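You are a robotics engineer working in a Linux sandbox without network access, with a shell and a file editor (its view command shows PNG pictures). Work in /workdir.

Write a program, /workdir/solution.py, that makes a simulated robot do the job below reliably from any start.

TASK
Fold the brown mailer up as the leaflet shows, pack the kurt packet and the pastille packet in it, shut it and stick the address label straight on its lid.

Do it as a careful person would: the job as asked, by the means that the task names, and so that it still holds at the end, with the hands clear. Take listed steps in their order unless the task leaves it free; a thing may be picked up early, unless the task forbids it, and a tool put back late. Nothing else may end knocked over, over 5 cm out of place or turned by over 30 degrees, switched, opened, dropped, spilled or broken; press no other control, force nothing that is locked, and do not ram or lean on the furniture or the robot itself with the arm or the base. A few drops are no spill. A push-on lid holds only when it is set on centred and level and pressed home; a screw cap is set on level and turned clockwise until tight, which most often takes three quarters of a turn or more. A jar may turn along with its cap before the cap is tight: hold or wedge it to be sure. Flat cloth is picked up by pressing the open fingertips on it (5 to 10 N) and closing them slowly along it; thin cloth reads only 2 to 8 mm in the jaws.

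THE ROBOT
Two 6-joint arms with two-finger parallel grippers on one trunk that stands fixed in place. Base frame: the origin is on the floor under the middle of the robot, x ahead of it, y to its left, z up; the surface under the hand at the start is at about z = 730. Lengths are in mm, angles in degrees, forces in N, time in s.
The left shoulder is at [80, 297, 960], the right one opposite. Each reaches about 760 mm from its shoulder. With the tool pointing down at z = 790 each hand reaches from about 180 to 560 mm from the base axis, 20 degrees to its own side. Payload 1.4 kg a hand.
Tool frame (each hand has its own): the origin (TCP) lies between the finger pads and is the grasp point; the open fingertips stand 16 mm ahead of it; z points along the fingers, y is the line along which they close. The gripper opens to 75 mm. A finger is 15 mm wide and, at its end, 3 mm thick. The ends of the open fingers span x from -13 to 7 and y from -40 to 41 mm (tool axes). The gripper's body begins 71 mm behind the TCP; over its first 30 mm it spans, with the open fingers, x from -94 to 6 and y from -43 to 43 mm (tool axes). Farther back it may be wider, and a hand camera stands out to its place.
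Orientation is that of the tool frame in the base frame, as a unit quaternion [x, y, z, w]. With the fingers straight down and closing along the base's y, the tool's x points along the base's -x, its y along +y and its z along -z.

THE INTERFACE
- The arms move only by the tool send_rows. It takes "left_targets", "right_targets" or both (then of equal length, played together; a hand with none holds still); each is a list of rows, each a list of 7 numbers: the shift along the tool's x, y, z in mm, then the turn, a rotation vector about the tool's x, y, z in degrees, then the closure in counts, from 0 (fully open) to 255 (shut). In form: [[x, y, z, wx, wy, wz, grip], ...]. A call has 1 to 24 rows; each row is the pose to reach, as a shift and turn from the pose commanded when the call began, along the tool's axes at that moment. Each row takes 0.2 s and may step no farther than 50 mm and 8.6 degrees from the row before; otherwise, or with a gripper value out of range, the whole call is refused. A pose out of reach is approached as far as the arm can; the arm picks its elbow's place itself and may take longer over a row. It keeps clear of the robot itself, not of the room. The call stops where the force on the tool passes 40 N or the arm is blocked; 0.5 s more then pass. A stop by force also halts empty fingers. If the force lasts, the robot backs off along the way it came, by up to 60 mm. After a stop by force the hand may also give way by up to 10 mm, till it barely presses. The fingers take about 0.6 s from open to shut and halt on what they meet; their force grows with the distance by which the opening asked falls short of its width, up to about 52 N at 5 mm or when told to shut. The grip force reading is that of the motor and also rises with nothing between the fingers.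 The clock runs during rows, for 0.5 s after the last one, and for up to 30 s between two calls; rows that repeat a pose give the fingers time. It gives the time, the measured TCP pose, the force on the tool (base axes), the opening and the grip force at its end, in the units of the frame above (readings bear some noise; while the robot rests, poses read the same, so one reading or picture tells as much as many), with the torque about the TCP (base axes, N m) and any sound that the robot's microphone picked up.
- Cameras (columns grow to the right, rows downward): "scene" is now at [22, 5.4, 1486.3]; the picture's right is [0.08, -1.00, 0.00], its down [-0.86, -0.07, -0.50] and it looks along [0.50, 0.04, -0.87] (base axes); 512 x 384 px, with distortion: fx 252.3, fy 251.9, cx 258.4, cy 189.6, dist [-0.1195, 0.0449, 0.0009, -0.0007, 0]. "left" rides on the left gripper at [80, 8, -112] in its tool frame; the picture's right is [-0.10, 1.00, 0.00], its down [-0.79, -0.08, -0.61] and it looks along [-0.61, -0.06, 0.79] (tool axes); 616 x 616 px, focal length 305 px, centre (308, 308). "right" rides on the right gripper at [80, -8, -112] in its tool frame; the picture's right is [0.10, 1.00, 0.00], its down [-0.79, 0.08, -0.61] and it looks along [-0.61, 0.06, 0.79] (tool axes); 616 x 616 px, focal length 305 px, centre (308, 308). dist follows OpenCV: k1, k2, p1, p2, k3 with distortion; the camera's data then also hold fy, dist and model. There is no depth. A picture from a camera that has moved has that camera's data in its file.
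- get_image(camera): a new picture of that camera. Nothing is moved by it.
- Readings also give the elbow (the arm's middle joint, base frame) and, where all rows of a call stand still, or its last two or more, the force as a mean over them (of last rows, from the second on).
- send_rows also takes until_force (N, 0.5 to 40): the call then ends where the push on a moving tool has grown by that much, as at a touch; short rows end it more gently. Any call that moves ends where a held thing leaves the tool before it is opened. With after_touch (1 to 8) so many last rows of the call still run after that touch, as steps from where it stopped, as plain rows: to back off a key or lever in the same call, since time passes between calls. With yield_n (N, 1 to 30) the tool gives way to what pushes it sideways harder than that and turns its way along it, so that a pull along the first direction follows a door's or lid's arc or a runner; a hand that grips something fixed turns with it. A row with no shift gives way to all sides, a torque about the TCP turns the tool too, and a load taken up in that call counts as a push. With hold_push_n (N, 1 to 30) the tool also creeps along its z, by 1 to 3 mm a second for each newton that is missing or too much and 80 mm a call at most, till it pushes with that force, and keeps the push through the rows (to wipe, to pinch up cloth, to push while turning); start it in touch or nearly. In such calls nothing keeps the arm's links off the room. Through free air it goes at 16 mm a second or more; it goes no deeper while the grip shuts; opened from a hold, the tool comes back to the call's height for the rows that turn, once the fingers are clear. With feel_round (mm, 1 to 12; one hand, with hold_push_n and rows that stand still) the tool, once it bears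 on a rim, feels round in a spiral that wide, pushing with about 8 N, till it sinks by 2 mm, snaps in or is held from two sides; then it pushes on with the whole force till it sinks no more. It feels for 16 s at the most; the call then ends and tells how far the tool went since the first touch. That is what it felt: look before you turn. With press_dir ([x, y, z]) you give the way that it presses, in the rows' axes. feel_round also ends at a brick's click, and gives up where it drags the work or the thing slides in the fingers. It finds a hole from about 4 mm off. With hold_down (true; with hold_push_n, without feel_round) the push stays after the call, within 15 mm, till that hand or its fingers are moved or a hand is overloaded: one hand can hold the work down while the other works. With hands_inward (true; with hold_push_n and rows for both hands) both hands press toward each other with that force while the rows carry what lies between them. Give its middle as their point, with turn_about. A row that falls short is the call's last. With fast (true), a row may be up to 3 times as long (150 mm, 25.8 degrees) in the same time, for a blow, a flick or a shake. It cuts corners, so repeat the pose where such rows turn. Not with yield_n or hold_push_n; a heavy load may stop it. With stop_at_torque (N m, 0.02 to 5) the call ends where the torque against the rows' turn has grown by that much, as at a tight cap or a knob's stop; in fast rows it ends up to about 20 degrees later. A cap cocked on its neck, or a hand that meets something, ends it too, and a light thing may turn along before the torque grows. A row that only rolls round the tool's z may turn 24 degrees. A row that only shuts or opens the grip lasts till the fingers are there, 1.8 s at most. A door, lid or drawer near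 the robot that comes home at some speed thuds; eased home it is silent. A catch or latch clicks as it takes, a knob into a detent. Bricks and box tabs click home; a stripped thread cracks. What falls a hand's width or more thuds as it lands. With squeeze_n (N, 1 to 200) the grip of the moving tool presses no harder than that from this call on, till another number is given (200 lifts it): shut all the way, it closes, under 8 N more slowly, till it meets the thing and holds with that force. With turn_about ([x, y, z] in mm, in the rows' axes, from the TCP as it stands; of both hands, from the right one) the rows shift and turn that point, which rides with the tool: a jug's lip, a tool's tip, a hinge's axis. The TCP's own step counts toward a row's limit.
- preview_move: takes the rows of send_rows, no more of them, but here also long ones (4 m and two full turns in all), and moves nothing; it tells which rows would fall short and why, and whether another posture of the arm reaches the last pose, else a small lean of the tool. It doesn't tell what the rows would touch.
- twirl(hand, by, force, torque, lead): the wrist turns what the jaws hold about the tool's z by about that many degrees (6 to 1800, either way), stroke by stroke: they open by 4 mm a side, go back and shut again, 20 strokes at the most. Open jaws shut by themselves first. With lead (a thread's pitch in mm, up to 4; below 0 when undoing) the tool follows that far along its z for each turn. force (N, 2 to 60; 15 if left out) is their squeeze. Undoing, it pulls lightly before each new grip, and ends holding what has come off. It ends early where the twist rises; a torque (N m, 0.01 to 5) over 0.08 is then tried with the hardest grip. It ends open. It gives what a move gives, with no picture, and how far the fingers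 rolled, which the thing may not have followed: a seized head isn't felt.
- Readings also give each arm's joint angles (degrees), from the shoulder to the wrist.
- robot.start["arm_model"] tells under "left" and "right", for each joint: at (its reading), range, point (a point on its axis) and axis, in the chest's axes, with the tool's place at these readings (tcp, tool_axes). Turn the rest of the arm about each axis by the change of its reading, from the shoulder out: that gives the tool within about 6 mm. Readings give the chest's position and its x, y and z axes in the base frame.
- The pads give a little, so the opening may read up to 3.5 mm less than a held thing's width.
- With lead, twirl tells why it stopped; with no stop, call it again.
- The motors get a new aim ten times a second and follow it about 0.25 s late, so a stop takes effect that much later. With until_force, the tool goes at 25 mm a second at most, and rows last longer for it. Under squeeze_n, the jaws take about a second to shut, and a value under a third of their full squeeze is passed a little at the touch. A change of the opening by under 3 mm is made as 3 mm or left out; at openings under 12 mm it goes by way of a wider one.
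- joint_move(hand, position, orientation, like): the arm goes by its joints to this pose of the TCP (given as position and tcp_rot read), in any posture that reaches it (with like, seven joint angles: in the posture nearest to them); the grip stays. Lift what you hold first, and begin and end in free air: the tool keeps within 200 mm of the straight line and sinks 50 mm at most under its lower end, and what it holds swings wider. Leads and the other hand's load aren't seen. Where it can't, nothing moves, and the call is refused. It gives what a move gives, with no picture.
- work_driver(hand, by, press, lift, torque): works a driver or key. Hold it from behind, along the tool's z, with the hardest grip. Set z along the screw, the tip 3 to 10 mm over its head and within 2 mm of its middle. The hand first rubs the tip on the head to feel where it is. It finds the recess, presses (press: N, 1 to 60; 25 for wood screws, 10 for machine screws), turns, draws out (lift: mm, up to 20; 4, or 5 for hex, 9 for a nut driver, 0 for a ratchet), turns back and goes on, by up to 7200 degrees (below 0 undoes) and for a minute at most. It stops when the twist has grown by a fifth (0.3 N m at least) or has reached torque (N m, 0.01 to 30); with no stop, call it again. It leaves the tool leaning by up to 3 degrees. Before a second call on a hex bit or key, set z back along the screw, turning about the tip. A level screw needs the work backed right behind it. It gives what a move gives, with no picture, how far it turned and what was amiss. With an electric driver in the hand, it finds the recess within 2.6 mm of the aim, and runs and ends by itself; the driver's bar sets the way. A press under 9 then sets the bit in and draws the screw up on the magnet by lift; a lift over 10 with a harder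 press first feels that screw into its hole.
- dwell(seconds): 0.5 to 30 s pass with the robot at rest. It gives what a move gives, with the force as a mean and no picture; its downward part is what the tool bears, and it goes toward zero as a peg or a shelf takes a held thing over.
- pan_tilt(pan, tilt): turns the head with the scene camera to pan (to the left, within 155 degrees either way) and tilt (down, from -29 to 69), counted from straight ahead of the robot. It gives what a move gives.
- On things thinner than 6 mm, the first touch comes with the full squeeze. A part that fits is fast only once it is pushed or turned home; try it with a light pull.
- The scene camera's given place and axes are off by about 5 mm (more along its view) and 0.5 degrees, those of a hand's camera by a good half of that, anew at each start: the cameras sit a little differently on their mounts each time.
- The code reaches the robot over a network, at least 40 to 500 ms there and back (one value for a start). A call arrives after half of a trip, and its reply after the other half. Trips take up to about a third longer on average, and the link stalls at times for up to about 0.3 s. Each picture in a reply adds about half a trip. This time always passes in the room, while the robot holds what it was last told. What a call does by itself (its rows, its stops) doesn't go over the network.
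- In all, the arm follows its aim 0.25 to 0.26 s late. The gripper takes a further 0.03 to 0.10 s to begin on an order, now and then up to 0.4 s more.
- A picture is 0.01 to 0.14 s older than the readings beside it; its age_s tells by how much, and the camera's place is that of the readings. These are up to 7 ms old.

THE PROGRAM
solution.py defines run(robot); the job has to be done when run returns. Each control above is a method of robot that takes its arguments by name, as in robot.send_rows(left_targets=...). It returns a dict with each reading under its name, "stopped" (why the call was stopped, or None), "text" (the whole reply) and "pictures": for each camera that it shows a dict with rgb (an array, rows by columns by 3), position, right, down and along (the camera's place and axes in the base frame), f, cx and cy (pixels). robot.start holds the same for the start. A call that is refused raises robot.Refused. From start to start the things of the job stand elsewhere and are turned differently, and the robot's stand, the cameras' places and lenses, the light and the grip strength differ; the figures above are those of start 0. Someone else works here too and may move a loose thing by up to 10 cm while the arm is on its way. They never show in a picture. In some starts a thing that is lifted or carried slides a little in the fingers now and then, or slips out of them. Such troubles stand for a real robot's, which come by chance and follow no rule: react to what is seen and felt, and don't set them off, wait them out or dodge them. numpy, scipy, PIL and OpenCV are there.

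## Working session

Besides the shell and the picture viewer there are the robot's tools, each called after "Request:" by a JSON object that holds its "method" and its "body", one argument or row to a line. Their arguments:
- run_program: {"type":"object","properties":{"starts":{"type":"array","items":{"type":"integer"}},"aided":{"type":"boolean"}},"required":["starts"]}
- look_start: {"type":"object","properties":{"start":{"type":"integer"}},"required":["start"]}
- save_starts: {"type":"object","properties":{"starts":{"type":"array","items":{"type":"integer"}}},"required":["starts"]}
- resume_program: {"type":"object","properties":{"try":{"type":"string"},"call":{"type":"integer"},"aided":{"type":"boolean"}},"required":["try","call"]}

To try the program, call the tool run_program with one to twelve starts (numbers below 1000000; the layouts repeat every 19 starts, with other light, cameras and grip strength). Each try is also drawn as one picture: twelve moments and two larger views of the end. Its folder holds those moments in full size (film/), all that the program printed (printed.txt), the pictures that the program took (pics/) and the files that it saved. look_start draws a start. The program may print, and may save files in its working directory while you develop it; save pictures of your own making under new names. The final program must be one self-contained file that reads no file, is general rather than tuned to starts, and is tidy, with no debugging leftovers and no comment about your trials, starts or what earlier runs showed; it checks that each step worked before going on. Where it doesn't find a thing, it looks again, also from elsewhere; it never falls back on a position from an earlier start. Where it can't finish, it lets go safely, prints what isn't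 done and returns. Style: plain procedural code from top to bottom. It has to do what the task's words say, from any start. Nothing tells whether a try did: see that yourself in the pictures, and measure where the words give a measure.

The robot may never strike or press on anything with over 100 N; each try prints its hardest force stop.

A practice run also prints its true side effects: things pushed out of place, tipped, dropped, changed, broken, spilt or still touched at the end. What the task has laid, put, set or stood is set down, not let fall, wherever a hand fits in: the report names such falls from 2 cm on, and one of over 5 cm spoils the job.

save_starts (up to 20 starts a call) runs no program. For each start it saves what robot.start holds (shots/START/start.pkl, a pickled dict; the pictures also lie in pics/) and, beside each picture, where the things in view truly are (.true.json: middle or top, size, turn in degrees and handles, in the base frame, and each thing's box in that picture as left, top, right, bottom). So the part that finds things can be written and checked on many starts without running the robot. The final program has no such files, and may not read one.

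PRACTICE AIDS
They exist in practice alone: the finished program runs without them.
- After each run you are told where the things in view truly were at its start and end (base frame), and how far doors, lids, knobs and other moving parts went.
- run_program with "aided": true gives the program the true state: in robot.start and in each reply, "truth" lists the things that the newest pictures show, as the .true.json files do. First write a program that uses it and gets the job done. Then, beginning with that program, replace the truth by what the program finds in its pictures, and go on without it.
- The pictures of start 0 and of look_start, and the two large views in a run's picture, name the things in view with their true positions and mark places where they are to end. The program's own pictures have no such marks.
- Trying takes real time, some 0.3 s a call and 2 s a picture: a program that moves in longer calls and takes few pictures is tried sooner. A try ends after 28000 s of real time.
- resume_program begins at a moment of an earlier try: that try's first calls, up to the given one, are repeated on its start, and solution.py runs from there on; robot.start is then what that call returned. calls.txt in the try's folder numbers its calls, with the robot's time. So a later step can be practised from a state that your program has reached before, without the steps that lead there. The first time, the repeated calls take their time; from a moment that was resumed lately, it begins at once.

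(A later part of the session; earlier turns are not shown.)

```bash
cd /workdir; cat src/f_drag.py src/dev.py
```

```text
# ---------------------------------------------------------------- making room and bringing the blank into place

def look(spread, cameras=('scene', 'left', 'right')):
    """Brings the mailer's state up to date; spread tells what may have changed, and by how much."""
    views = [take_view(name) for name in cameras]
    S.box, doubt, share = fit_mailer(views, S.box, spread)
    seen(views, spread, doubt, share)
    return share


def slanted(out, outward, backward=15.0):
    """A tool that closes along the level direction out and leans that way, and toward the robot, as does its camera."""
    ahead = np.cross(out, UP) * np.sign(out[1])
    return turn(np.cross(UP, out) * outward) @ turn(np.cross(ahead, UP) * backward) @ tool(-UP, np.cross(UP, ahead))


def touching(p, R):
    """Where the middle of the shut fingertips is when their lowest corner rests at the height of p."""
    return p - UP * min(R[2] @ (x, y, 17) for x in (-9, 7) for y in (-3, 3)) + UP * (R[2] @ TIP)


def own_side(h):
    return vec(0, SIDE[h], 0)


def pressing_tool(h, p):
    """A tool for pressing on p that leans to its own side, where it grips best, and as far back as the reach needs."""
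    ahead = p[0] - shoulder(h)[0]
    return slanted(own_side(h), np.interp(SIDE[h] * p[1], (200, 330), (40, 20)), np.interp(ahead, (220, 330, 420, 540), (0, 15, 15, 35)))


def drag(tracks, load, over=TABLE + 110):
    """Presses shut fingertips on the first point of each track and draws what is under them along it."""
    fly({h: route(h, P[0] + 22 * UP, pressing_tool(h, P[0]), opening=0, over=over) for h, P in tracks.items()})
    ways = {}
    for h, P in tracks.items():
        first, last = pressing_tool(h, P[0]), pressing_tool(h, P[-1])
        ways[h] = pin(P[0], first, load)
        P = np.array([touching(p, pressing_tool(h, p)) for p in P])
        ways[h] += [way(p, pressing_tool(h, p), load * (0.4 * (p - before) / max(4, np.linalg.norm(p - before)) - UP), step=50, swing=9)
                    for before, p in zip(P, P[1:])]
        ways[h] += [way(P[-1], last, ways[h][-1].force, hold=1), way(P[-1], last, -load / 3 * UP), way(P[-1], last), way(P[-1] + 15 * UP, last), way(P[-1] + 95 * UP, last, step=45, hold=2)]
    move(ways)


def move(ways, **options):
    if not go(ways, **options):
        raise Stopped('an arm met something')


def recover():
    """Takes both hands up into free air after a stop."""
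    for _ in range(3):
        if go({h: way(stay(h).p + max(20, TABLE + 130 - stay(h).p[2]) * UP, stay(h).R, step=25) for h in SIDE}):
            break
    for h in list(S.unsure):
        anchor(h)


def eased(length, step):
    """Shares of a way, row by row, that begin and end gently."""
    n = max(2, int(np.ceil(length / step)) + 1)
    return np.interp(np.arange(n + 1), [0, 1, n - 1, n], [0, 0.5, n - 1.5, n - 1]) / (n - 1) if n > 2 else vec(0, 0.5, 1)


def outline(box, extra=()):
    """Points round the mailer in its own axes, with extra ones for the hands."""
    P = placed({**box, 'x': 0, 'y': 0, 'yaw': 0}, EDGE_PANEL[::5], EDGE_POINT[::5])[:, :2]
    return np.vstack([P, *extra])


def laid(P, places):
    """These points of the mailer in the room, for each place (x, y, yaw)."""
    x, y, yaw = np.moveaxis(np.asarray(places, float)[..., None], -2, 0)
    return np.stack([x + P[:, 0] * cos(yaw) - P[:, 1] * sin(yaw), y + P[:, 0] * sin(yaw) + P[:, 1] * cos(yaw)], -1)


def crowding(P, places):
    return (np.maximum(0, 25 - on_map(S.clear, laid(P, places)).min(-1)) / 5) ** 2


def best_place(P, wish, slack):
    """The place nearest to the wish at which these points of the mailer are clear of the feeder and the leaflet."""
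    places = np.array(np.meshgrid(*[np.linspace(-2.5, 2.5, n) * s + w for n, s, w in zip((11, 21, 5), slack, wish)])).reshape(3, -1).T
    places = places[places[:, 0] > S.front + 105]
    return places[(crowding(P, places) + (((places - wish) / (np.array(slack) + 1e-6)) ** 2).sum(1)).argmin()]


def best_path(P, start, goal, share=1.0):
    """Places from start to goal, turning either way and bowed out so that the mailer touches nothing."""
    t, middle, paths, costs = np.linspace(0, share, 25)[:, None], P.mean(0)[None], [], []
    a, b = laid(middle, start), laid(middle, goal)
    short = wrap(goal[2] - start[2])
    for swing in (short, short - 360 * np.sign(short)):
        yaw = start[2] + swing * t
        for bow in np.mgrid[-100:101:20, -100:101:20].reshape(2, -1).T:
            line = a + (b - a) * t + bow * np.sin(np.pi * t)
            path = np.hstack([line - laid(middle, np.hstack([0 * line, yaw]))[:, 0], yaw])
            paths.append(path)
            costs.append(crowding(P, path).max() + crowding(P, path).mean() + (bow ** 2).sum() / 3000 + abs(swing) / 15
                         + (max(0, S.front + 80 - line[:, 0].min()) / 10) ** 2)
    return paths[np.argmin(costs)]


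def best_stroke(path):
    """Tracks for two fingertips on the blank that take it as far along the path as the arms allow."""
    spots = np.array([(x, y) for x in range(-180, 181, 20) for y in range(-80, 261, 20)
                      if abs(x) < 50 or abs(y) < 30 or (abs(x) < 110 and abs(y) < 90)], float)
    for n in range(len(path), 2, -1):
        P = laid(spots, path[:n])
        length = np.linalg.norm(np.diff(P, axis=0), axis=2).sum(0)
        spare = {h: np.minimum.reduce([590 - r, r - 260, 2 * (P[..., 0] - max(S.front + 20, 250)), 0 * r + 4 * (190 - length)]).min(0)
                 for h in SIDE for r in [np.linalg.norm(P - shoulder(h)[:2], axis=2)]}
        apart = P[::3, :, None] - P[::3, None]
        span = np.linalg.norm(apart[0], axis=2)
        score = np.minimum.reduce([np.minimum(spare['left'][:, None], spare['right']) / 2, span - 200,
                                   np.minimum(apart[..., 1].min(0), P[-1, :, None, 1] - P[-1, :, 1]) - 130])
        for k in np.argsort(-score, axis=None)[:12]:
            if score.flat[k] < 0:
                break
            tracks = {h: np.insert(P[:, i], 2, TABLE + CARD, axis=1) for h, i in zip(SIDE, np.unravel_index(k, score.shape))}
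            if all(room_for_both({h: (T[i], pressing_tool(h, T[i])) for h, T in tracks.items()}) > 0 for i in (0, n // 2, n - 1)):
                t = eased(max(np.linalg.norm(np.diff(T, axis=0), axis=1).sum() for T in tracks.values()), 22) * (n - 1)
                return {h: np.column_stack([np.interp(t, np.arange(n), c) for c in T.T]) for h, T in tracks.items()}, path[round(0.87 * (n - 1))]
    raise GiveUp('the mailer lies out of reach')


def room_for_both(poses):
    bodies = {h: balls(h, joints_for(h, p, R), 0) for h, (p, R) in poses.items()}
    return min(room(h, p, R, others=bodies[OTHER[h]]) for h, (p, R) in poses.items())


def place_of(box):
    return vec(*(box[n] for n in PLACE))


def is_at(goal):
    miss = place_of(S.box) - goal
    return np.hypot(*miss[:2]) < 20 and abs(wrap(miss[2])) < 7


def drag_blank(goal):
    for _ in range(12):
        if is_at(goal):
            return
        tracks, reached = best_stroke(best_path(outline(S.box), place_of(S.box), goal, 1.12))
        try:
            drag(tracks, 6)
        except Stopped:
            recover()
        S.box.update(zip(PLACE, reached));say('stroke to', reached)
        if look({'x': 20, 'y': 20, 'yaw': 10}) < 0.6:
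            fly({h: rest(h) for h in SIDE})
            S.box = find_blank(take_view('scene')) or S.box;say('found anew',place_of(S.box))
    raise GiveUp('the blank would not slide into place')


def plan_places():
    """Where the mailer is to lie for its front and back, and for the rest; and the points that it sweeps on its way."""
    flat = outline(S.box)
    walled = outline({**S.box, 'front': 75, 'back': 75})
    S.first_place = best_place(outline(S.box, [(x, -215) for x in (-10, 50, 110)]), (410, -15, -4), (20, 50, 6))
    S.second_place = best_place(np.vstack([walled, [(x, y) for x in (-310, 310) for y in (-90, -20, 30)]]), (430, 0, -90), (12, 70, 0))
    paths = [(flat, best_path(flat, place_of(S.box), S.first_place)), (walled, best_path(walled, S.first_place, S.second_place))]
    hands = [laid(np.array([(-30, 350), (30, 350)]), S.first_place), laid(np.array([(-275, -30), (-275, 30)]), S.second_place)]
    return np.vstack([laid(P, path).reshape(-1, 2) for P, path in paths] + hands)


def parking_spot(name, swept):
    """The nearest free spot to the left to which the packet can be slid in a straight line."""
    start, other = S.things[name].top[:2], S.things[PACKETS[1 - PACKETS.index(name)]].top[:2]
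    spots = np.vstack([start, np.mgrid[220:560:10, 200:560:10].reshape(2, -1).T])
    lines = start + np.linspace(0.15, 1, 12)[:, None, None] * (spots - start)
    blank = laid(outline(S.box), place_of(S.box))
    reach = np.linalg.norm(spots - shoulder('left')[:2], axis=1)
    lacks = [80 - cKDTree(swept).query(spots)[0], 65 - on_map(S.bare, spots), 125 - np.linalg.norm(spots - other, axis=1),
             reach - 490, 230 - reach, (95 - np.linalg.norm(lines - other, axis=2).min(0)) / 2,
             (55 - cKDTree(blank).query(lines)[0].min(0)) / 2, 50 - on_map(S.clear, lines).min(0)]
    cost = np.sum(np.maximum(0, lacks) ** 2, 0) / 10 + np.linalg.norm(spots - start, axis=1) / 10
    cost[0] -= 10
    return spots[cost.argmin()], cost.min()


def seek(name, h, floor=TABLE):
    """Looks for a thing with a hand's camera where it was last seen, then with the head, then from elsewhere."""
    for attempt in range(4):
        last = S.things.get(name)
        if attempt % 2 and floor == TABLE:
            fly({h: rest(h)})
            S.things[name] = find_thing(take_view('scene'), name) or last
            continue
        aim = vec(430, 330 * SIDE[h], TABLE) if last is None else last.top
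        hover(h, aim + (attempt * 20, -attempt * 15 * SIDE[h], 0), 130 + 40 * attempt)
        found = find_thing(take_view(h), name, floor, near=None if last is None else last.top)
        if found:
            S.things[name] = found
            return found
    raise GiveUp('the %s was not found' % name)


def hover(h, p, height):
    """Brings a hand's camera to look down on p."""
    away = (p - shoulder(h))[:2]
    heading, reach = np.degrees(np.arctan2(away[1], away[0])), np.linalg.norm(away)
    tip = shoulder(h) + np.clip(reach + 35, 290, 450) * vec(cos(heading), sin(heading), 0)
    R = lean(heading + 180, np.interp(reach, (300, 430, 650), (-5, 2, 18)))
    tip[2] = p[2] + height - 40
    fly({h: route(h, tip, R, opening=75, over=TABLE + 110) + [way(tip, R, hold=1)]})


def park_packets(swept):
    """Slides the packets out of the mailer's way and into good reach."""
    for _ in range(6):
        spots = {name: parking_spot(name, swept) for name in PACKETS}
        moves = [name for name in PACKETS if np.linalg.norm(spots[name][0] - S.things[name].top[:2]) > 12]
        if not moves:
            return
        name = min(moves, key=lambda name: spots[name][1])
        start = seek(name, 'left').top
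        goal = np.r_[parking_spot(name, swept)[0], start[2]];say('park', name, start, goal)
        drag({'left': start + eased(np.linalg.norm(goal - start), 25)[:, None] * (goal - start)}, 5)
        S.things[name].top = goal
        seek(name, 'left')


def get_ready():
    view = find_and_calibrate()
    S.things = {name: find_thing(view, name) for name in LOOKS}
    for name in LOOKS:
        if S.things[name] is None:
            seek(name, 'left' if name in PACKETS else 'right')
    survey(view)
    swept = plan_places();say('places', S.first_place, S.second_place)
    fly({'right': route('right', (330, -260, 930), DOWN)})
    park_packets(swept)
    drag_blank(S.first_place)

# ---- development helpers
import os,re,pickle,time
np.set_printoptions(precision=1,suppress=True,linewidth=220)
def say(*a):
    open('log.txt','a').write(' '.join(str(x) for x in a)+'\n')
def note(r):
    extra=[l for l in r['text'].split('\n') if l.strip() and not l.startswith(('time_s','left_','right_','chest','head','stops so','left joints allow','right joints allow'))]
    if extra: say('  TEXT',r['time_s'],[e[:230] for e in extra])
    if 'truth' in r: S.truth=r['truth']
    if 'out of reach' in r['text']: raise GiveUp('short')
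def start_no():
    m=re.search(r'start(\d+)',os.getcwd());return int(m.group(1)) if m else None
def truth(): return {t['name'].replace('brown mailer ',''):t for t in getattr(S,'truth',None) or S.robot.start.get('truth',[])}
def snap(c):
    r=S.robot.get_image(camera=c)
    if 'truth' in r: S.truth=r['truth']
    return r['pictures'][c]
def M(*p): return apply(S.M,p)
def Md(*d): return S.M[:3,:3]@np.array(d,float)
def true_frame():
    m=truth()['brown mailer'];S.M=pose([m['centre'][0],m['centre'][1],730],rz(m['yaw']))
SHORT={'front wall':'F','back wall':'B','lid':'lid','tuck flap':'tuck'}
for _s in('left','right'):
    for _a,_b in(('front ear','fe'),('back ear','be'),('outer wall','o'),('wall top','t'),('inner wall','i'),('lid wing','w')): SHORT[_s+' '+_a]=_b+_s[0].upper()
def angles(): return {SHORT.get(k,k):round(v['now']) for k,v in truth().items() if abs(v.get('now',0))>1}
def rep(h,tag=''):
    m=truth().get('brown mailer',{})
    say(tag,h[0],'t',S.last['time_s'],'at',apply(inverse(S.M),where(h)),'dq',true_joints(h)-S.arm[h].aim,'F',S.M[:3,:3].T@S.last[h+'_ft_force'],'w',width(h),m.get('centre'),m.get('yaw'),m.get('tilt'),str(angles()).replace("'",''))
def checkpoint(name):
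    d={k:v for k,v in vars(S).items() if k not in('robot','views')}
    pickle.dump(d,open(f'/workdir/ck/{start_no()}_{S.last["time_s"]:.1f}.pkl','wb'));say('CHECKPOINT',name,S.last['time_s'])
def restore(robot):
    import glob
    t=robot.start['time_s']
    if t<0.5: return False
    fs=glob.glob(f'/workdir/ck/{start_no()}_*.pkl');f=min(fs,key=lambda f:(round(abs(float(f.rsplit('_',1)[1][:-4])-t),1),-os.path.getmtime(f)))
    vars(S).update(pickle.load(open(f,'rb')));S.robot=robot;say('RESTORED',f,t);return True
LONG={'front wall':'front','back wall':'back','lid':'lid','tuck flap':'tuck'}
for _s in('left','right'):
    for _a,_b in(('front ear','front ear'),('back ear','back ear'),('outer wall','outer'),('wall top','top'),('inner wall','inner'),('lid wing','wing')): LONG[_s+' '+_a]=_s+' '+_b
def true_box():
    t=truth();b=dict(getattr(S,'box',None) or flat_blank(0,0,0));m=t.get('brown mailer')
    if m: b.update(x=m['centre'][0],y=m['centre'][1],yaw=m['yaw'])
    b.update({LONG[k]:v['now'] for k,v in t.items() if k in LONG});return b
def draw_fit(view,box,camera=None,size=400):
    camera=camera_pose(view) if camera is None else camera;im=view.rgb.copy();k=3 if view.name=='scene' else 1
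    if hasattr(view,'kind'): im[view.kind==0]=im[view.kind==0]//2+[0,0,70]
    e=find_edges(view,camera,box,3) if hasattr(view,'kind') else None
    im=cv2.resize(im,None,fx=k,fy=k,interpolation=cv2.INTER_CUBIC)
    for T,slab in zip(frames(box).values(),SLABS): cv2.polylines(im,[np.rint(((pixels(view,camera,apply(T,slab.mean(0)))+.5)*k-.5).clip(-4000,4000)).astype(np.int32)],True,(255,255,0),1)
    if e:
        for p in e.uv: cv2.circle(im,tuple(np.rint((p+.5)*k-.5).astype(int).tolist()),2,(0,255,0),-1)
    if k==3:
        u,v=((pixels(view,camera,vec(box['x']+30,box['y'],760)))*3).astype(int);u=np.clip(u,308,1228);v=np.clip(v,308,844);im=im[v-308:v+308,u-308:u+308]
    else: im=im[::-1,::-1]
    return cv2.resize(im,(size,size),interpolation=cv2.INTER_AREA)
def sheet(ims,path,cols=4):
    ims=list(ims)+[ims[0]*0]*(-len(ims)%cols);cv2.imwrite(path,np.vstack([np.hstack(ims[i:i+cols]) for i in range(0,len(ims),cols)])[...,::-1])
def seen(views,spread,doubt,share):
    t=true_box();S.nlook=getattr(S,'nlook',0)+1
    say('  LOOK',S.nlook,'t%.0f'%S.last['time_s'],'share %.2f'%share,' '.join('%s %.0f±%.1f(%.0f)'%(n,S.box[n],doubt[n],t[n]) for n in spread))
    sheet([draw_fit(v,S.box) for v in views],'look%02d.jpg'%S.nlook,len(views))
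    pickle.dump(([SimpleNamespace(**{k:x for k,x in vars(v).items() if k not in('red','light','kind')}) for v in views],S.err,S.mount,S.box,t,spread),open('look%02d.pkl'%S.nlook,'wb'))
_move=move
def rel(h): return apply(inverse(frames(S.box)['base']),where(h))
def brief(tag=''):
    m=truth().get('brown mailer',{});B=inverse(frames(S.box)['base'])
    if getattr(S,'slip',0) and m:
        TB=inverse(frames(true_box())['base']);say('    ',tag,*['%s on%s off%s F%s'%(h[0],apply(TB,where(h)).round().astype(int),(where(h)-stay(h).p).round().astype(int),np.round(S.last[h+'_ft_force']).astype(int)) for h in S.moved],m['centre'],m['yaw']);return
    say('   ',tag,'t%.1f'%S.last['time_s'],*['%s aim%s off%s w%.0f'%(h[0],apply(B,stay(h).p).round().astype(int),(B[:3,:3]@(where(h)-stay(h).p)).round().astype(int),width(h)) for h in S.moved],'box',[round(v) for v in m.get('centre',[0,0,0])],m.get('yaw'),str(angles()).replace("'",'').replace(': ',''))
def move(ways,**o):
    k=getattr(S,'trace',0);S.moved=list(ways)
    if not k or o.get('until_force'): return _move(ways,**o)
    ways={h:[SimpleNamespace(**{**vars(w),'hold':0}) for w in(W if isinstance(W,list) else[W]) for _ in range(w.hold+1)] for h,W in ways.items()}
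    for i in range(0,max(map(len,ways.values())),k):
        try: _move({h:W[i:i+k] for h,W in ways.items() if W[i:i+k]},**o)
        finally: brief('row%d'%(i+k))
def get_picture(name): return snap(name)

def card_points(box):
    out=[];names=[]
    for (n,p),T in zip(PANELS.items(),frames(box).values()):
        lo,hi=p.outline.min(0),p.outline.max(0);g=np.mgrid[lo[0]:hi[0]:4,lo[1]:hi[1]:4].reshape(2,-1).T
        g=np.array([q for q in g if cv2.pointPolygonTest(p.outline.astype(np.float32),tuple(map(float,q)),False)>=0])
        out.append(apply(T,np.insert(g,2,1.5,axis=1)));names+=[n]*len(g)
    return np.vstack(out),names
def graze(routes,tag,least=6,first=0):
    P,names=card_points(S.box);tree=cKDTree(P);bodies={}
    for h,W in routes.items():
        worst=(99,);prev=S.arm[h]
        for i,arm in enumerate(plan_rows(h,W if isinstance(W,list) else [W])):
            for t in(.5,1):
                B=balls(h,prev.aim+(arm.aim-prev.aim)*t,arm.opening)[first:];d,k=tree.query(B[:,:3]);d=d-B[:,3];j=d.argmin()
                g=gap_to_stand(h,balls(h,prev.aim+(arm.aim-prev.aim)*t,arm.opening))-8
                if g<worst[0]: worst=(round(g),'row',i,'stand')
                if d[j]<worst[0]: worst=(round(d[j]),'row',i,'ball',int(j+first),names[k[j]])
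            prev=arm
        if worst[0]<least: say('  GRAZE',tag,'t%.0f'%S.last['time_s'],h,*worst)
if 'mock' in os.getcwd():
    _fly=fly;_go=go
    def fly(routes): graze(routes,'fly');_fly(routes)
    def go(ways,**o):
        if not o.get('fast'): graze(ways,'move',4,6)
        r=_go(ways,**o);g=gap_between(*[balls(h,S.arm[h].aim,S.arm[h].opening) for h in SIDE])
        if g<15: say('  GRAZE arms t%.0f'%S.last['time_s'],round(g))
        return r
```

```bash
cd /workdir; cat src/c_see.py src/e_things.py; cat lg.sh; cat v/mock.py
```

```text
# ---------------------------------------------------------------- pictures

def given_pose(picture):
    U, _, V = np.linalg.svd(np.column_stack([picture[k] for k in ('right', 'down', 'along')]))
    return pose(picture['position'], U @ V)


def camera_pose(view, err=None):
    err = S.err[view.name] if err is None else err
    if view.name == 'scene':
        return view.given @ nudge(err)
    return tool_pose(view.name, view.q[view.name], err) @ S.mount[view.name] @ nudge(err[12:])


def pixels(view, camera, P):
    """Where points of the room show in the picture."""
    D = (P - camera[:3, 3]) @ camera[:3, :3]
    depth = np.maximum(D[..., 2], 5)
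    x, y = D[..., 0] / depth, D[..., 1] / depth
    if view.dist is not None:
        k1, k2, p1, p2, _ = view.dist
        r2 = np.minimum(x * x + y * y, 2)
        grow = 1 + k1 * r2 + k2 * r2 * r2
        x, y = x * grow + 2 * p1 * x * y + p2 * (r2 + 2 * x * x), y * grow + p1 * (r2 + 2 * y * y) + 2 * p2 * x * y
    return np.stack([x, y], -1) * view.focal + view.centre


def sample(image, uv):
    return map_coordinates(image, [uv[..., 1], uv[..., 0]], order=1, mode='constant', cval=np.nan)


def make_view(name, picture, q, openings):
    rgb = picture['rgb']
    soft = cv2.GaussianBlur(rgb.astype(np.float32), (0, 0), 0.5 if name == 'scene' else 0.8) + 4
    view = SimpleNamespace(name=name, rgb=rgb, q=q, given=given_pose(picture), dist=picture.get('dist'),
                           focal=vec(picture['f'], picture.get('fy', picture['f'])),
                           centre=vec(picture['cx'], picture['cy']) - 0.5,
                           red=np.log(soft[..., 0] / soft[..., 2]), light=np.log(soft.mean(2)))
    hidden, camera = np.zeros(rgb.shape[:2], np.uint8), camera_pose(view)
    for h in SIDE:
        B = balls(h, q[h], openings[h])[:10 if h == name else None]
        if name == 'scene':
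            B = np.vstack([B, np.linspace(B[-4], B[-5], 9), np.linspace(B[-4], np.r_[shoulder(h), 50], 9)])
        depth = (B[:, :3] - camera[:3, 3]) @ camera[:3, 2]
        for uv, r, d in zip(pixels(view, camera, B[:, :3]), B[:, 3], depth):
            if d > r:
                cv2.circle(hidden, tuple(np.rint(uv).astype(int).tolist()), int(view.focal[0] * r / d) + 1, 1, -1)
    view.hidden = hidden > 0
    return view


def take_view(name):
    picture, q = get_picture(name), {h: true_joints(h) for h in SIDE}
    if name in SIDE:
        q[name] += plain_joints(name, given_pose(picture) @ inverse(S.mount[name])) - joints(name)
    return make_view(name, picture, q, {h: width(h) for h in SIDE})


def silhouette(view, camera, box, shrink=1):
    mask = np.zeros([n // shrink for n in view.red.shape], np.uint8)
    for T, slab in zip(frames(box).values(), SLABS):
        uv = (pixels(view, camera, apply(T, slab)) + 0.5) / shrink - 0.5
        for face in np.rint(uv.clip(-4000, 4000) * 16).astype(np.int32):
            cv2.fillPoly(mask, [face], 1, shift=4)
    return mask


def sort_pixels(view, camera, box):
    """Marks each pixel as card (1), not card (-1) or unknown (0), by the colours round the mailer's likely place."""
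    grow = 25 if view.name == 'scene' else 91
    inside = silhouette(view, camera, box)
    near = cv2.dilate(inside, np.ones((grow, grow), np.uint8)).astype(bool) & ~view.hidden
    view.kind = np.zeros(view.red.shape, np.float32)
    if near.any():
        near &= view.light > np.percentile(view.light[near], 90) - 1.8
    if min((near & (inside == k)).sum() for k in (0, 1)) < 200:
        return
    low, high = np.percentile(view.red[near & (inside == 0)], 20), np.percentile(view.red[near & (inside == 1)], 65)
    for _ in range(4):
        card = view.red > (low + high) / 2
        low, high = (np.median(np.r_[view.red[near & part], low]) for part in (~card, card))
    if high - low > 0.2:
        dark = view.light < np.median(view.light[near & card]) - np.where(card, 1.6, 0.4)
        view.kind[:] = np.where(card, 1, -1) * ~(view.hidden | dark | (view.red > high + 0.55))


def find_edges(view, camera, box, reach):
    """Pairs points of the mailer's outline with edges between card and not card, within reach pixels."""
    panel, P = np.tile(EDGE_PANEL, 2), np.vstack([EDGE_POINT, EDGE_POINT + CARD * UP])
    world = placed(box, panel, P)
    uv = pixels(view, camera, world)
    tangent = pixels(view, camera, placed(box, panel, P + np.tile(EDGE_WAY, (2, 1)))) - uv
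    normal = tangent[:, ::-1] * [1, -1] / (np.linalg.norm(tangent, axis=1)[:, None] + 1e-9)
    mask = silhouette(view, camera, box).astype(np.float32)
    inside = np.nan_to_num(sample(mask, uv - 2.5 * normal) - sample(mask, uv + 2.5 * normal))
    normal *= np.sign(inside)[:, None]
    outermost = ((uv - np.roll(uv, len(EDGE_PANEL), 0)) * normal).sum(1) >= 0
    keep = (abs(inside) > 0.9) & outermost & (sample(mask, uv + 5 * normal) < 0.1) & ((world - camera[:3, 3]) @ camera[:3, 2] > 30)
    panel, P, uv, normal = panel[keep], P[keep], uv[keep], normal[keep]
    steps = np.arange(-reach - 3, reach + 3.1, 0.5)
    line = uv[:, None] + steps[None, :, None] * normal[:, None]
    red, kind = sample(view.red, line), np.nan_to_num(sample(view.kind, line))
    fall = np.nan_to_num(red[:, 4:-8] - red[:, 8:-4])
    usable = (kind[:, :-12] > 0.5) & (kind[:, 12:] < -0.5)
    best, i = (fall * usable * (1 - 0.3 * abs(steps[6:-6]) / reach)).argmax(1), np.arange(len(uv))
    found = usable[i, best] & (fall[i, best] > 0.1) & (best > 0) & (best < fall.shape[1] - 1)
    best = best.clip(1, fall.shape[1] - 2)
    a, b, c = (fall[i, best + k] for k in (-1, 0, 1))
    offset = steps[best + 6] + (0.25 * (a - c) / np.minimum(a - 2 * b + c, -1e-6)).clip(-0.5, 0.5)
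    return SimpleNamespace(view=view, panel=panel[found], P=P[found], normal=normal[found],
                           uv=(uv + normal * offset[:, None])[found], expected=panel[(kind != 0).all(1) | found])


def misses(edges, camera, box):
    return ((pixels(edges.view, camera, placed(box, edges.panel, edges.P)) - edges.uv) * edges.normal).sum(1)


def fit_mailer(views, box, spread):
    """The mailer's state that suits the pictures best; spread tells how far each free value may be off."""
    cameras, names, start = [camera_pose(v) for v in views], list(spread), dict(box)
    for view, camera in zip(views, cameras):
        sort_pixels(view, camera, box)
    shrinks = [1 if v.name == 'scene' else 3 for v in views]
    kinds = [cv2.resize(v.kind[:v.kind.shape[0] // k * k, :v.kind.shape[1] // k * k], None, fx=1 / k, fy=1 / k,
                        interpolation=cv2.INTER_AREA) for v, k in zip(views, shrinks)]

    def overlap(trial):
        cover = sum(kind[silhouette(v, c, trial, k) > 0].sum() for v, c, k, kind in zip(views, cameras, shrinks, kinds))
        return cover - 6 * sum(((trial[n] - start[n]) / spread[n]) ** 2 for n in names)

    for scale in (2.0, 1.0, 0.4):
        for n in names:
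            if spread[n] * scale > 1.5:
                box = max(({**box, n: box[n] + d} for d in np.linspace(-1, 1, 9) * spread[n] * scale), key=overlap)
    for reach in (7, 4, 3):
        found = [find_edges(v, c, box, reach) for v, c in zip(views, cameras)]

        def residuals(x):
            trial = {**box, **dict(zip(names, x))}
            return np.concatenate([misses(e, c, trial) for e, c in zip(found, cameras)]
                                  + [[0.5 * (trial[n] - start[n]) / spread[n] for n in names]])

        fit = least_squares(residuals, [box[n] for n in names], loss='cauchy', f_scale=reach / 3, max_nfev=15)
        box = {**box, **dict(zip(names, fit.x))}
    doubt = np.sqrt(np.diag(np.linalg.inv(fit.jac.T @ fit.jac + 1e-9 * np.eye(len(names)))))
    share = sum(len(e.panel) for e in found) / max(30, sum(len(e.expected) for e in found))
    return box, dict(zip(names, doubt)), share



# ---------------------------------------------------------------- the other things on the table

# Seen from above, each is made of bands (from y, to y, half the width); those of its print add up to its darkness.
LOOKS = {
    'kurt packet': SimpleNamespace(height=21, width=55, reach=60, tint=(-9, -0.1), top=[(-48, 48, 25.5)], print=(
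        (33, 41, 26, 0.25), (2, 23, 22, 0.8), (-12, -5, 20, 0.4), (-25, -18, 8.5, 0.4), (-41, -33, 26, 0.25))),
    'pastille packet': SimpleNamespace(height=18, width=48, reach=60, tint=(0.7, 9), top=[(-50, 50, 22)], print=(
        (39.5, 46, 23, 0.3), (13, 23.5, 18, 0.7), (-3, 8, 19, 0.7), (-16, -9.5, 17, 0.45), (-28, -21, 8.5, 0.45),
        (-46, -39.5, 23, 0.3))),
    'label': SimpleNamespace(height=75, reach=102, tint=(-9, 0.3), top=[(-14, 83, 55), (-47, 0, 35)], print=(
        (-18, 95, 65, 1.6), (-18, 50, 38, -1.6), (-40, -20, 26, 0.6), (33, 43, 28, 0.3)))}
PACKETS = ('kurt packet', 'pastille packet')
CELL = 4.0
MAP_X, MAP_Y = np.arange(100, 950, CELL), np.arange(-720, 720, CELL)


def table_colour(view):
    """The bare table's redness and brightness in this picture."""
    xs, ys = np.arange(300, 620, 10.0), np.arange(-480, 540, 10.0)
    red, light = (from_above(view, image, TABLE, xs, ys) for image in (view.red, view.light))
    if np.isfinite(red).sum() < 50:
        red, light = view.red, view.light
    bare = np.nanpercentile(red, 25, method='nearest')
    return bare, np.median(light[abs(red - bare) < 0.15])


def match_print(view, name, z, xs, ys, yaws):
    """How well the thing's print fits a map of the level z at best, and where."""
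    looks, cell = LOOKS[name], xs[1] - xs[0]
    light, red = (from_above(view, image, z, xs, ys).astype(np.float32) for image in (view.light, view.red))
    if np.isfinite(light).sum() < 100:
        return 0.0, None
    light = cv2.GaussianBlur(np.nan_to_num(light - np.nanmedian(light)), (0, 0), 2 / cell)
    red = np.nan_to_num(red - table_colour(view)[0]).astype(np.float32)
    half, best = int(looks.reach / cell), (0.0, None)
    for yaw in yaws:
        x, y = np.tensordot(rz(-yaw)[:2, :2], np.mgrid[-half:half + 1, -half:half + 1] * cell, 1)

        def band(y0, y1, x1):
            return np.prod(np.clip(np.array([x1 - abs(x), y - y0, y1 - y]) / cell + 0.5, 0, 1), 0).astype(np.float32)

        ink = cv2.GaussianBlur(sum(dark * band(*edges) for *edges, dark in looks.print), (0, 0), 2.5 / cell)
        top = (sum(band(*edges) for edges in looks.top) > 0.5).astype(np.float32)
        tint = cv2.matchTemplate(red, ink ** 3 / (ink ** 3).sum(), cv2.TM_CCORR)
        score = np.nan_to_num(cv2.matchTemplate(light, -ink, cv2.TM_CCOEFF_NORMED, mask=top))
        score[(score > 1) | (tint < looks.tint[0]) | (tint > looks.tint[1])] = 0
        i, j = np.unravel_index(score.argmax(), score.shape)
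        if score[i, j] > best[0]:
            best = (score[i, j], SimpleNamespace(top=vec(xs[i + half], ys[j + half], z), yaw=yaw))
    return best


def find_thing(view, name, floor=TABLE, near=None):
    """The middle of the thing's top and its turn; None if it isn't seen."""
    z, reach = floor + LOOKS[name].height, LOOKS[name].reach
    if near is not None:
        xs, ys = (np.arange(-reach - 130, reach + 130, 3.0) + v for v in near[:2])
    else:
        xs, ys = np.arange(180 - reach, 770 + reach, 3.0), np.arange(-680 - reach, 680 + reach, 3.0)
    score, rough = match_print(view, name, z, xs, ys, np.arange(-180, 180, 9.0))
    if score < 0.5:
        return None
    xs, ys = (np.arange(-reach - 8, reach + 8, 1.0) + v for v in rough.top[:2])
    score, exact = match_print(view, name, z, xs, ys, rough.yaw + np.arange(-7, 7.1))
    if exact: exact.score = score
    return exact if score > 0.78 else None


def survey(view):
    """Maps how far each spot is from the feeder and the leaflet, and from anything that isn't bare table."""
    bare_red, bare_light = table_colour(view)
    red, light = (from_above(view, image, TABLE, MAP_X, MAP_Y) for image in (view.red - bare_red, view.light - bare_light))
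    X, Y = np.meshgrid(MAP_X, MAP_Y, indexing='ij')
    loose = from_above(view, silhouette(view, camera_pose(view), S.box).astype(float), TABLE, MAP_X, MAP_Y) > 0
    loose = cv2.dilate(loose.astype(np.uint8), np.ones((7, 7), np.uint8)) > 0
    for name in PACKETS:
        loose |= np.hypot(X - S.things[name].top[0] - 5, Y - S.things[name].top[1] - 3) < 85

    def solid(mask, cells):
        return cv2.morphologyEx((mask & ~loose).astype(np.uint8), cv2.MORPH_OPEN, np.ones((cells, cells), np.uint8))

    not_table = solid(~((abs(red) < 0.25) & (light > -1.4)), 4)
    S.front = np.percentile([MAP_X[np.flatnonzero(column[MAP_X < 330]).max(initial=0)]
                             for column in not_table.T[abs(MAP_Y - 130) < 330]], 70)
    drawings = solid((red > 0.2) & (X > 570) & (Y > -150) & (Y < 520), 3)
    blocked = cv2.dilate(drawings, np.ones((45, 36), np.uint8), anchor=(26, 29))  # the leaflet round its drawings
    label = S.things['label']
    x, y = np.tensordot(rz(-label.yaw)[:2, :2], [X - label.top[0], Y - label.top[1]], 1)
    blocked |= (abs(x) < 61) & (abs(y - 30) < 61)
    S.clear, S.bare = (cv2.distanceTransform(1 - mask, cv2.DIST_L2, 5) * CELL for mask in (blocked, blocked | not_table))


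def on_map(distances, P):
    return map_coordinates(distances, [(P[..., 0] - MAP_X[0]) / CELL, (P[..., 1] - MAP_Y[0]) / CELL], order=1, mode='nearest')
cut -c1-${2:-190} $(ls -d runs/*start$1 | tail -1)/log.txt | sed 's/  */ /g; s/\[ /[/g'
# smoke test: runs solution.py against an ideal robot that shows stale pictures; catches crashes only
import sys,pickle,numpy as np,os,copy
start=sys.argv[1];t0=float(sys.argv[2]) if len(sys.argv)>2 else 0
os.makedirs(f'/tmp/mock_start{start}',exist_ok=True);os.chdir(f'/tmp/mock_start{start}');os.system('rm -f log.txt')
G={};exec(compile(open('/workdir/solution.py').read(),'solution.py','exec'),G);S=G['S']
class R:
    class Refused(Exception): pass
    def __init__(s):
        s.start=pickle.load(open(f'/workdir/shots/{int(start)%19}/start.pkl','rb'));s.start['time_s']=t0;s.start.setdefault('truth',[]);s.t=t0;s.n=0;s.pics=0;s.T=None
    def reply(s):
        r=dict(s.start);r.update(text='',stopped=None,time_s=round(s.t,1));s.n+=1
        for h,T in s.T.items():
            r[h+'_joint angles']=np.insert(G['plain_joints'](h,T),2,0).tolist();r[h+'_gripper_width']=s.w[h]
        return r
    def init(s):
        if s.T is None: s.T={h:S.arm[h].sent for h in G['SIDE']};s.w={h:S.arm[h].opening for h in G['SIDE']}
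    def send_rows(s,left_targets=None,right_targets=None,**o):
        s.init()
        for h,rows in(('left',left_targets),('right',right_targets)):
            if rows:
                assert len(rows)<=24;r=np.array(rows[-1],float);s.T[h]=s.T[h]@G['pose'](r[:3],G['turn'](r[3:6]));s.w[h]=max(3,75*(1-r[6]/255));n=len(rows)
        s.t+=.2*n+.7;return s.reply()
    def get_image(s,camera):
        s.init();s.t+=.15;s.pics+=1;p=dict(s.start['pictures'][camera])
        if camera!='scene':
            C=s.T[camera]@S.mount[camera];p.update(position=C[:3,3],right=C[:3,0],down=C[:3,1],along=C[:3,2])
        return {'pictures':{camera:p}}
    def joint_move(s,**k): s.t+=1.2;return s.reply()
    def dwell(s,seconds): s.init();s.t+=seconds;return s.reply()
    def pan_tilt(s,**k): s.t+=1;return s.reply()
def fit(views,box,spread): return dict(box),{n:0.5 for n in spread},1.0
G['fit_mailer_real']=G['fit_mailer']
_fb=G['find_blank']
def fb(v):
    b=_fb(v);G['fit_mailer']=fit;return b
G['find_blank']=fb
if t0: G['fit_mailer']=fit
G['true_box']=lambda:dict(S.box)
_ft=G['find_thing']
def ft(view,name,floor=730,near=None):
    if name in getattr(S,'things',{}) and S.things[name]: return S.things[name]
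    t=pickle.load(open('/workdir/v/layouts.pkl','rb'))[int(start)%19][name.replace('label','address label')]
    return G['SimpleNamespace'](top=np.r_[t['centre'][:2],730+G['LOOKS'][name].height],yaw=t['yaw'])
G['find_thing']=ft
G['calibrate']=lambda views,box:(box,[1])
G['checkpoint']=lambda name:None
r=R();G['run'](r);print('mock ok: %.0f s, %d calls, %d pictures'%(r.t-t0,r.n,r.pics));os.system('grep -aE "beyond|GAVE|GRAZE" log.txt | head -%s'%os.environ.get('N',8))
```

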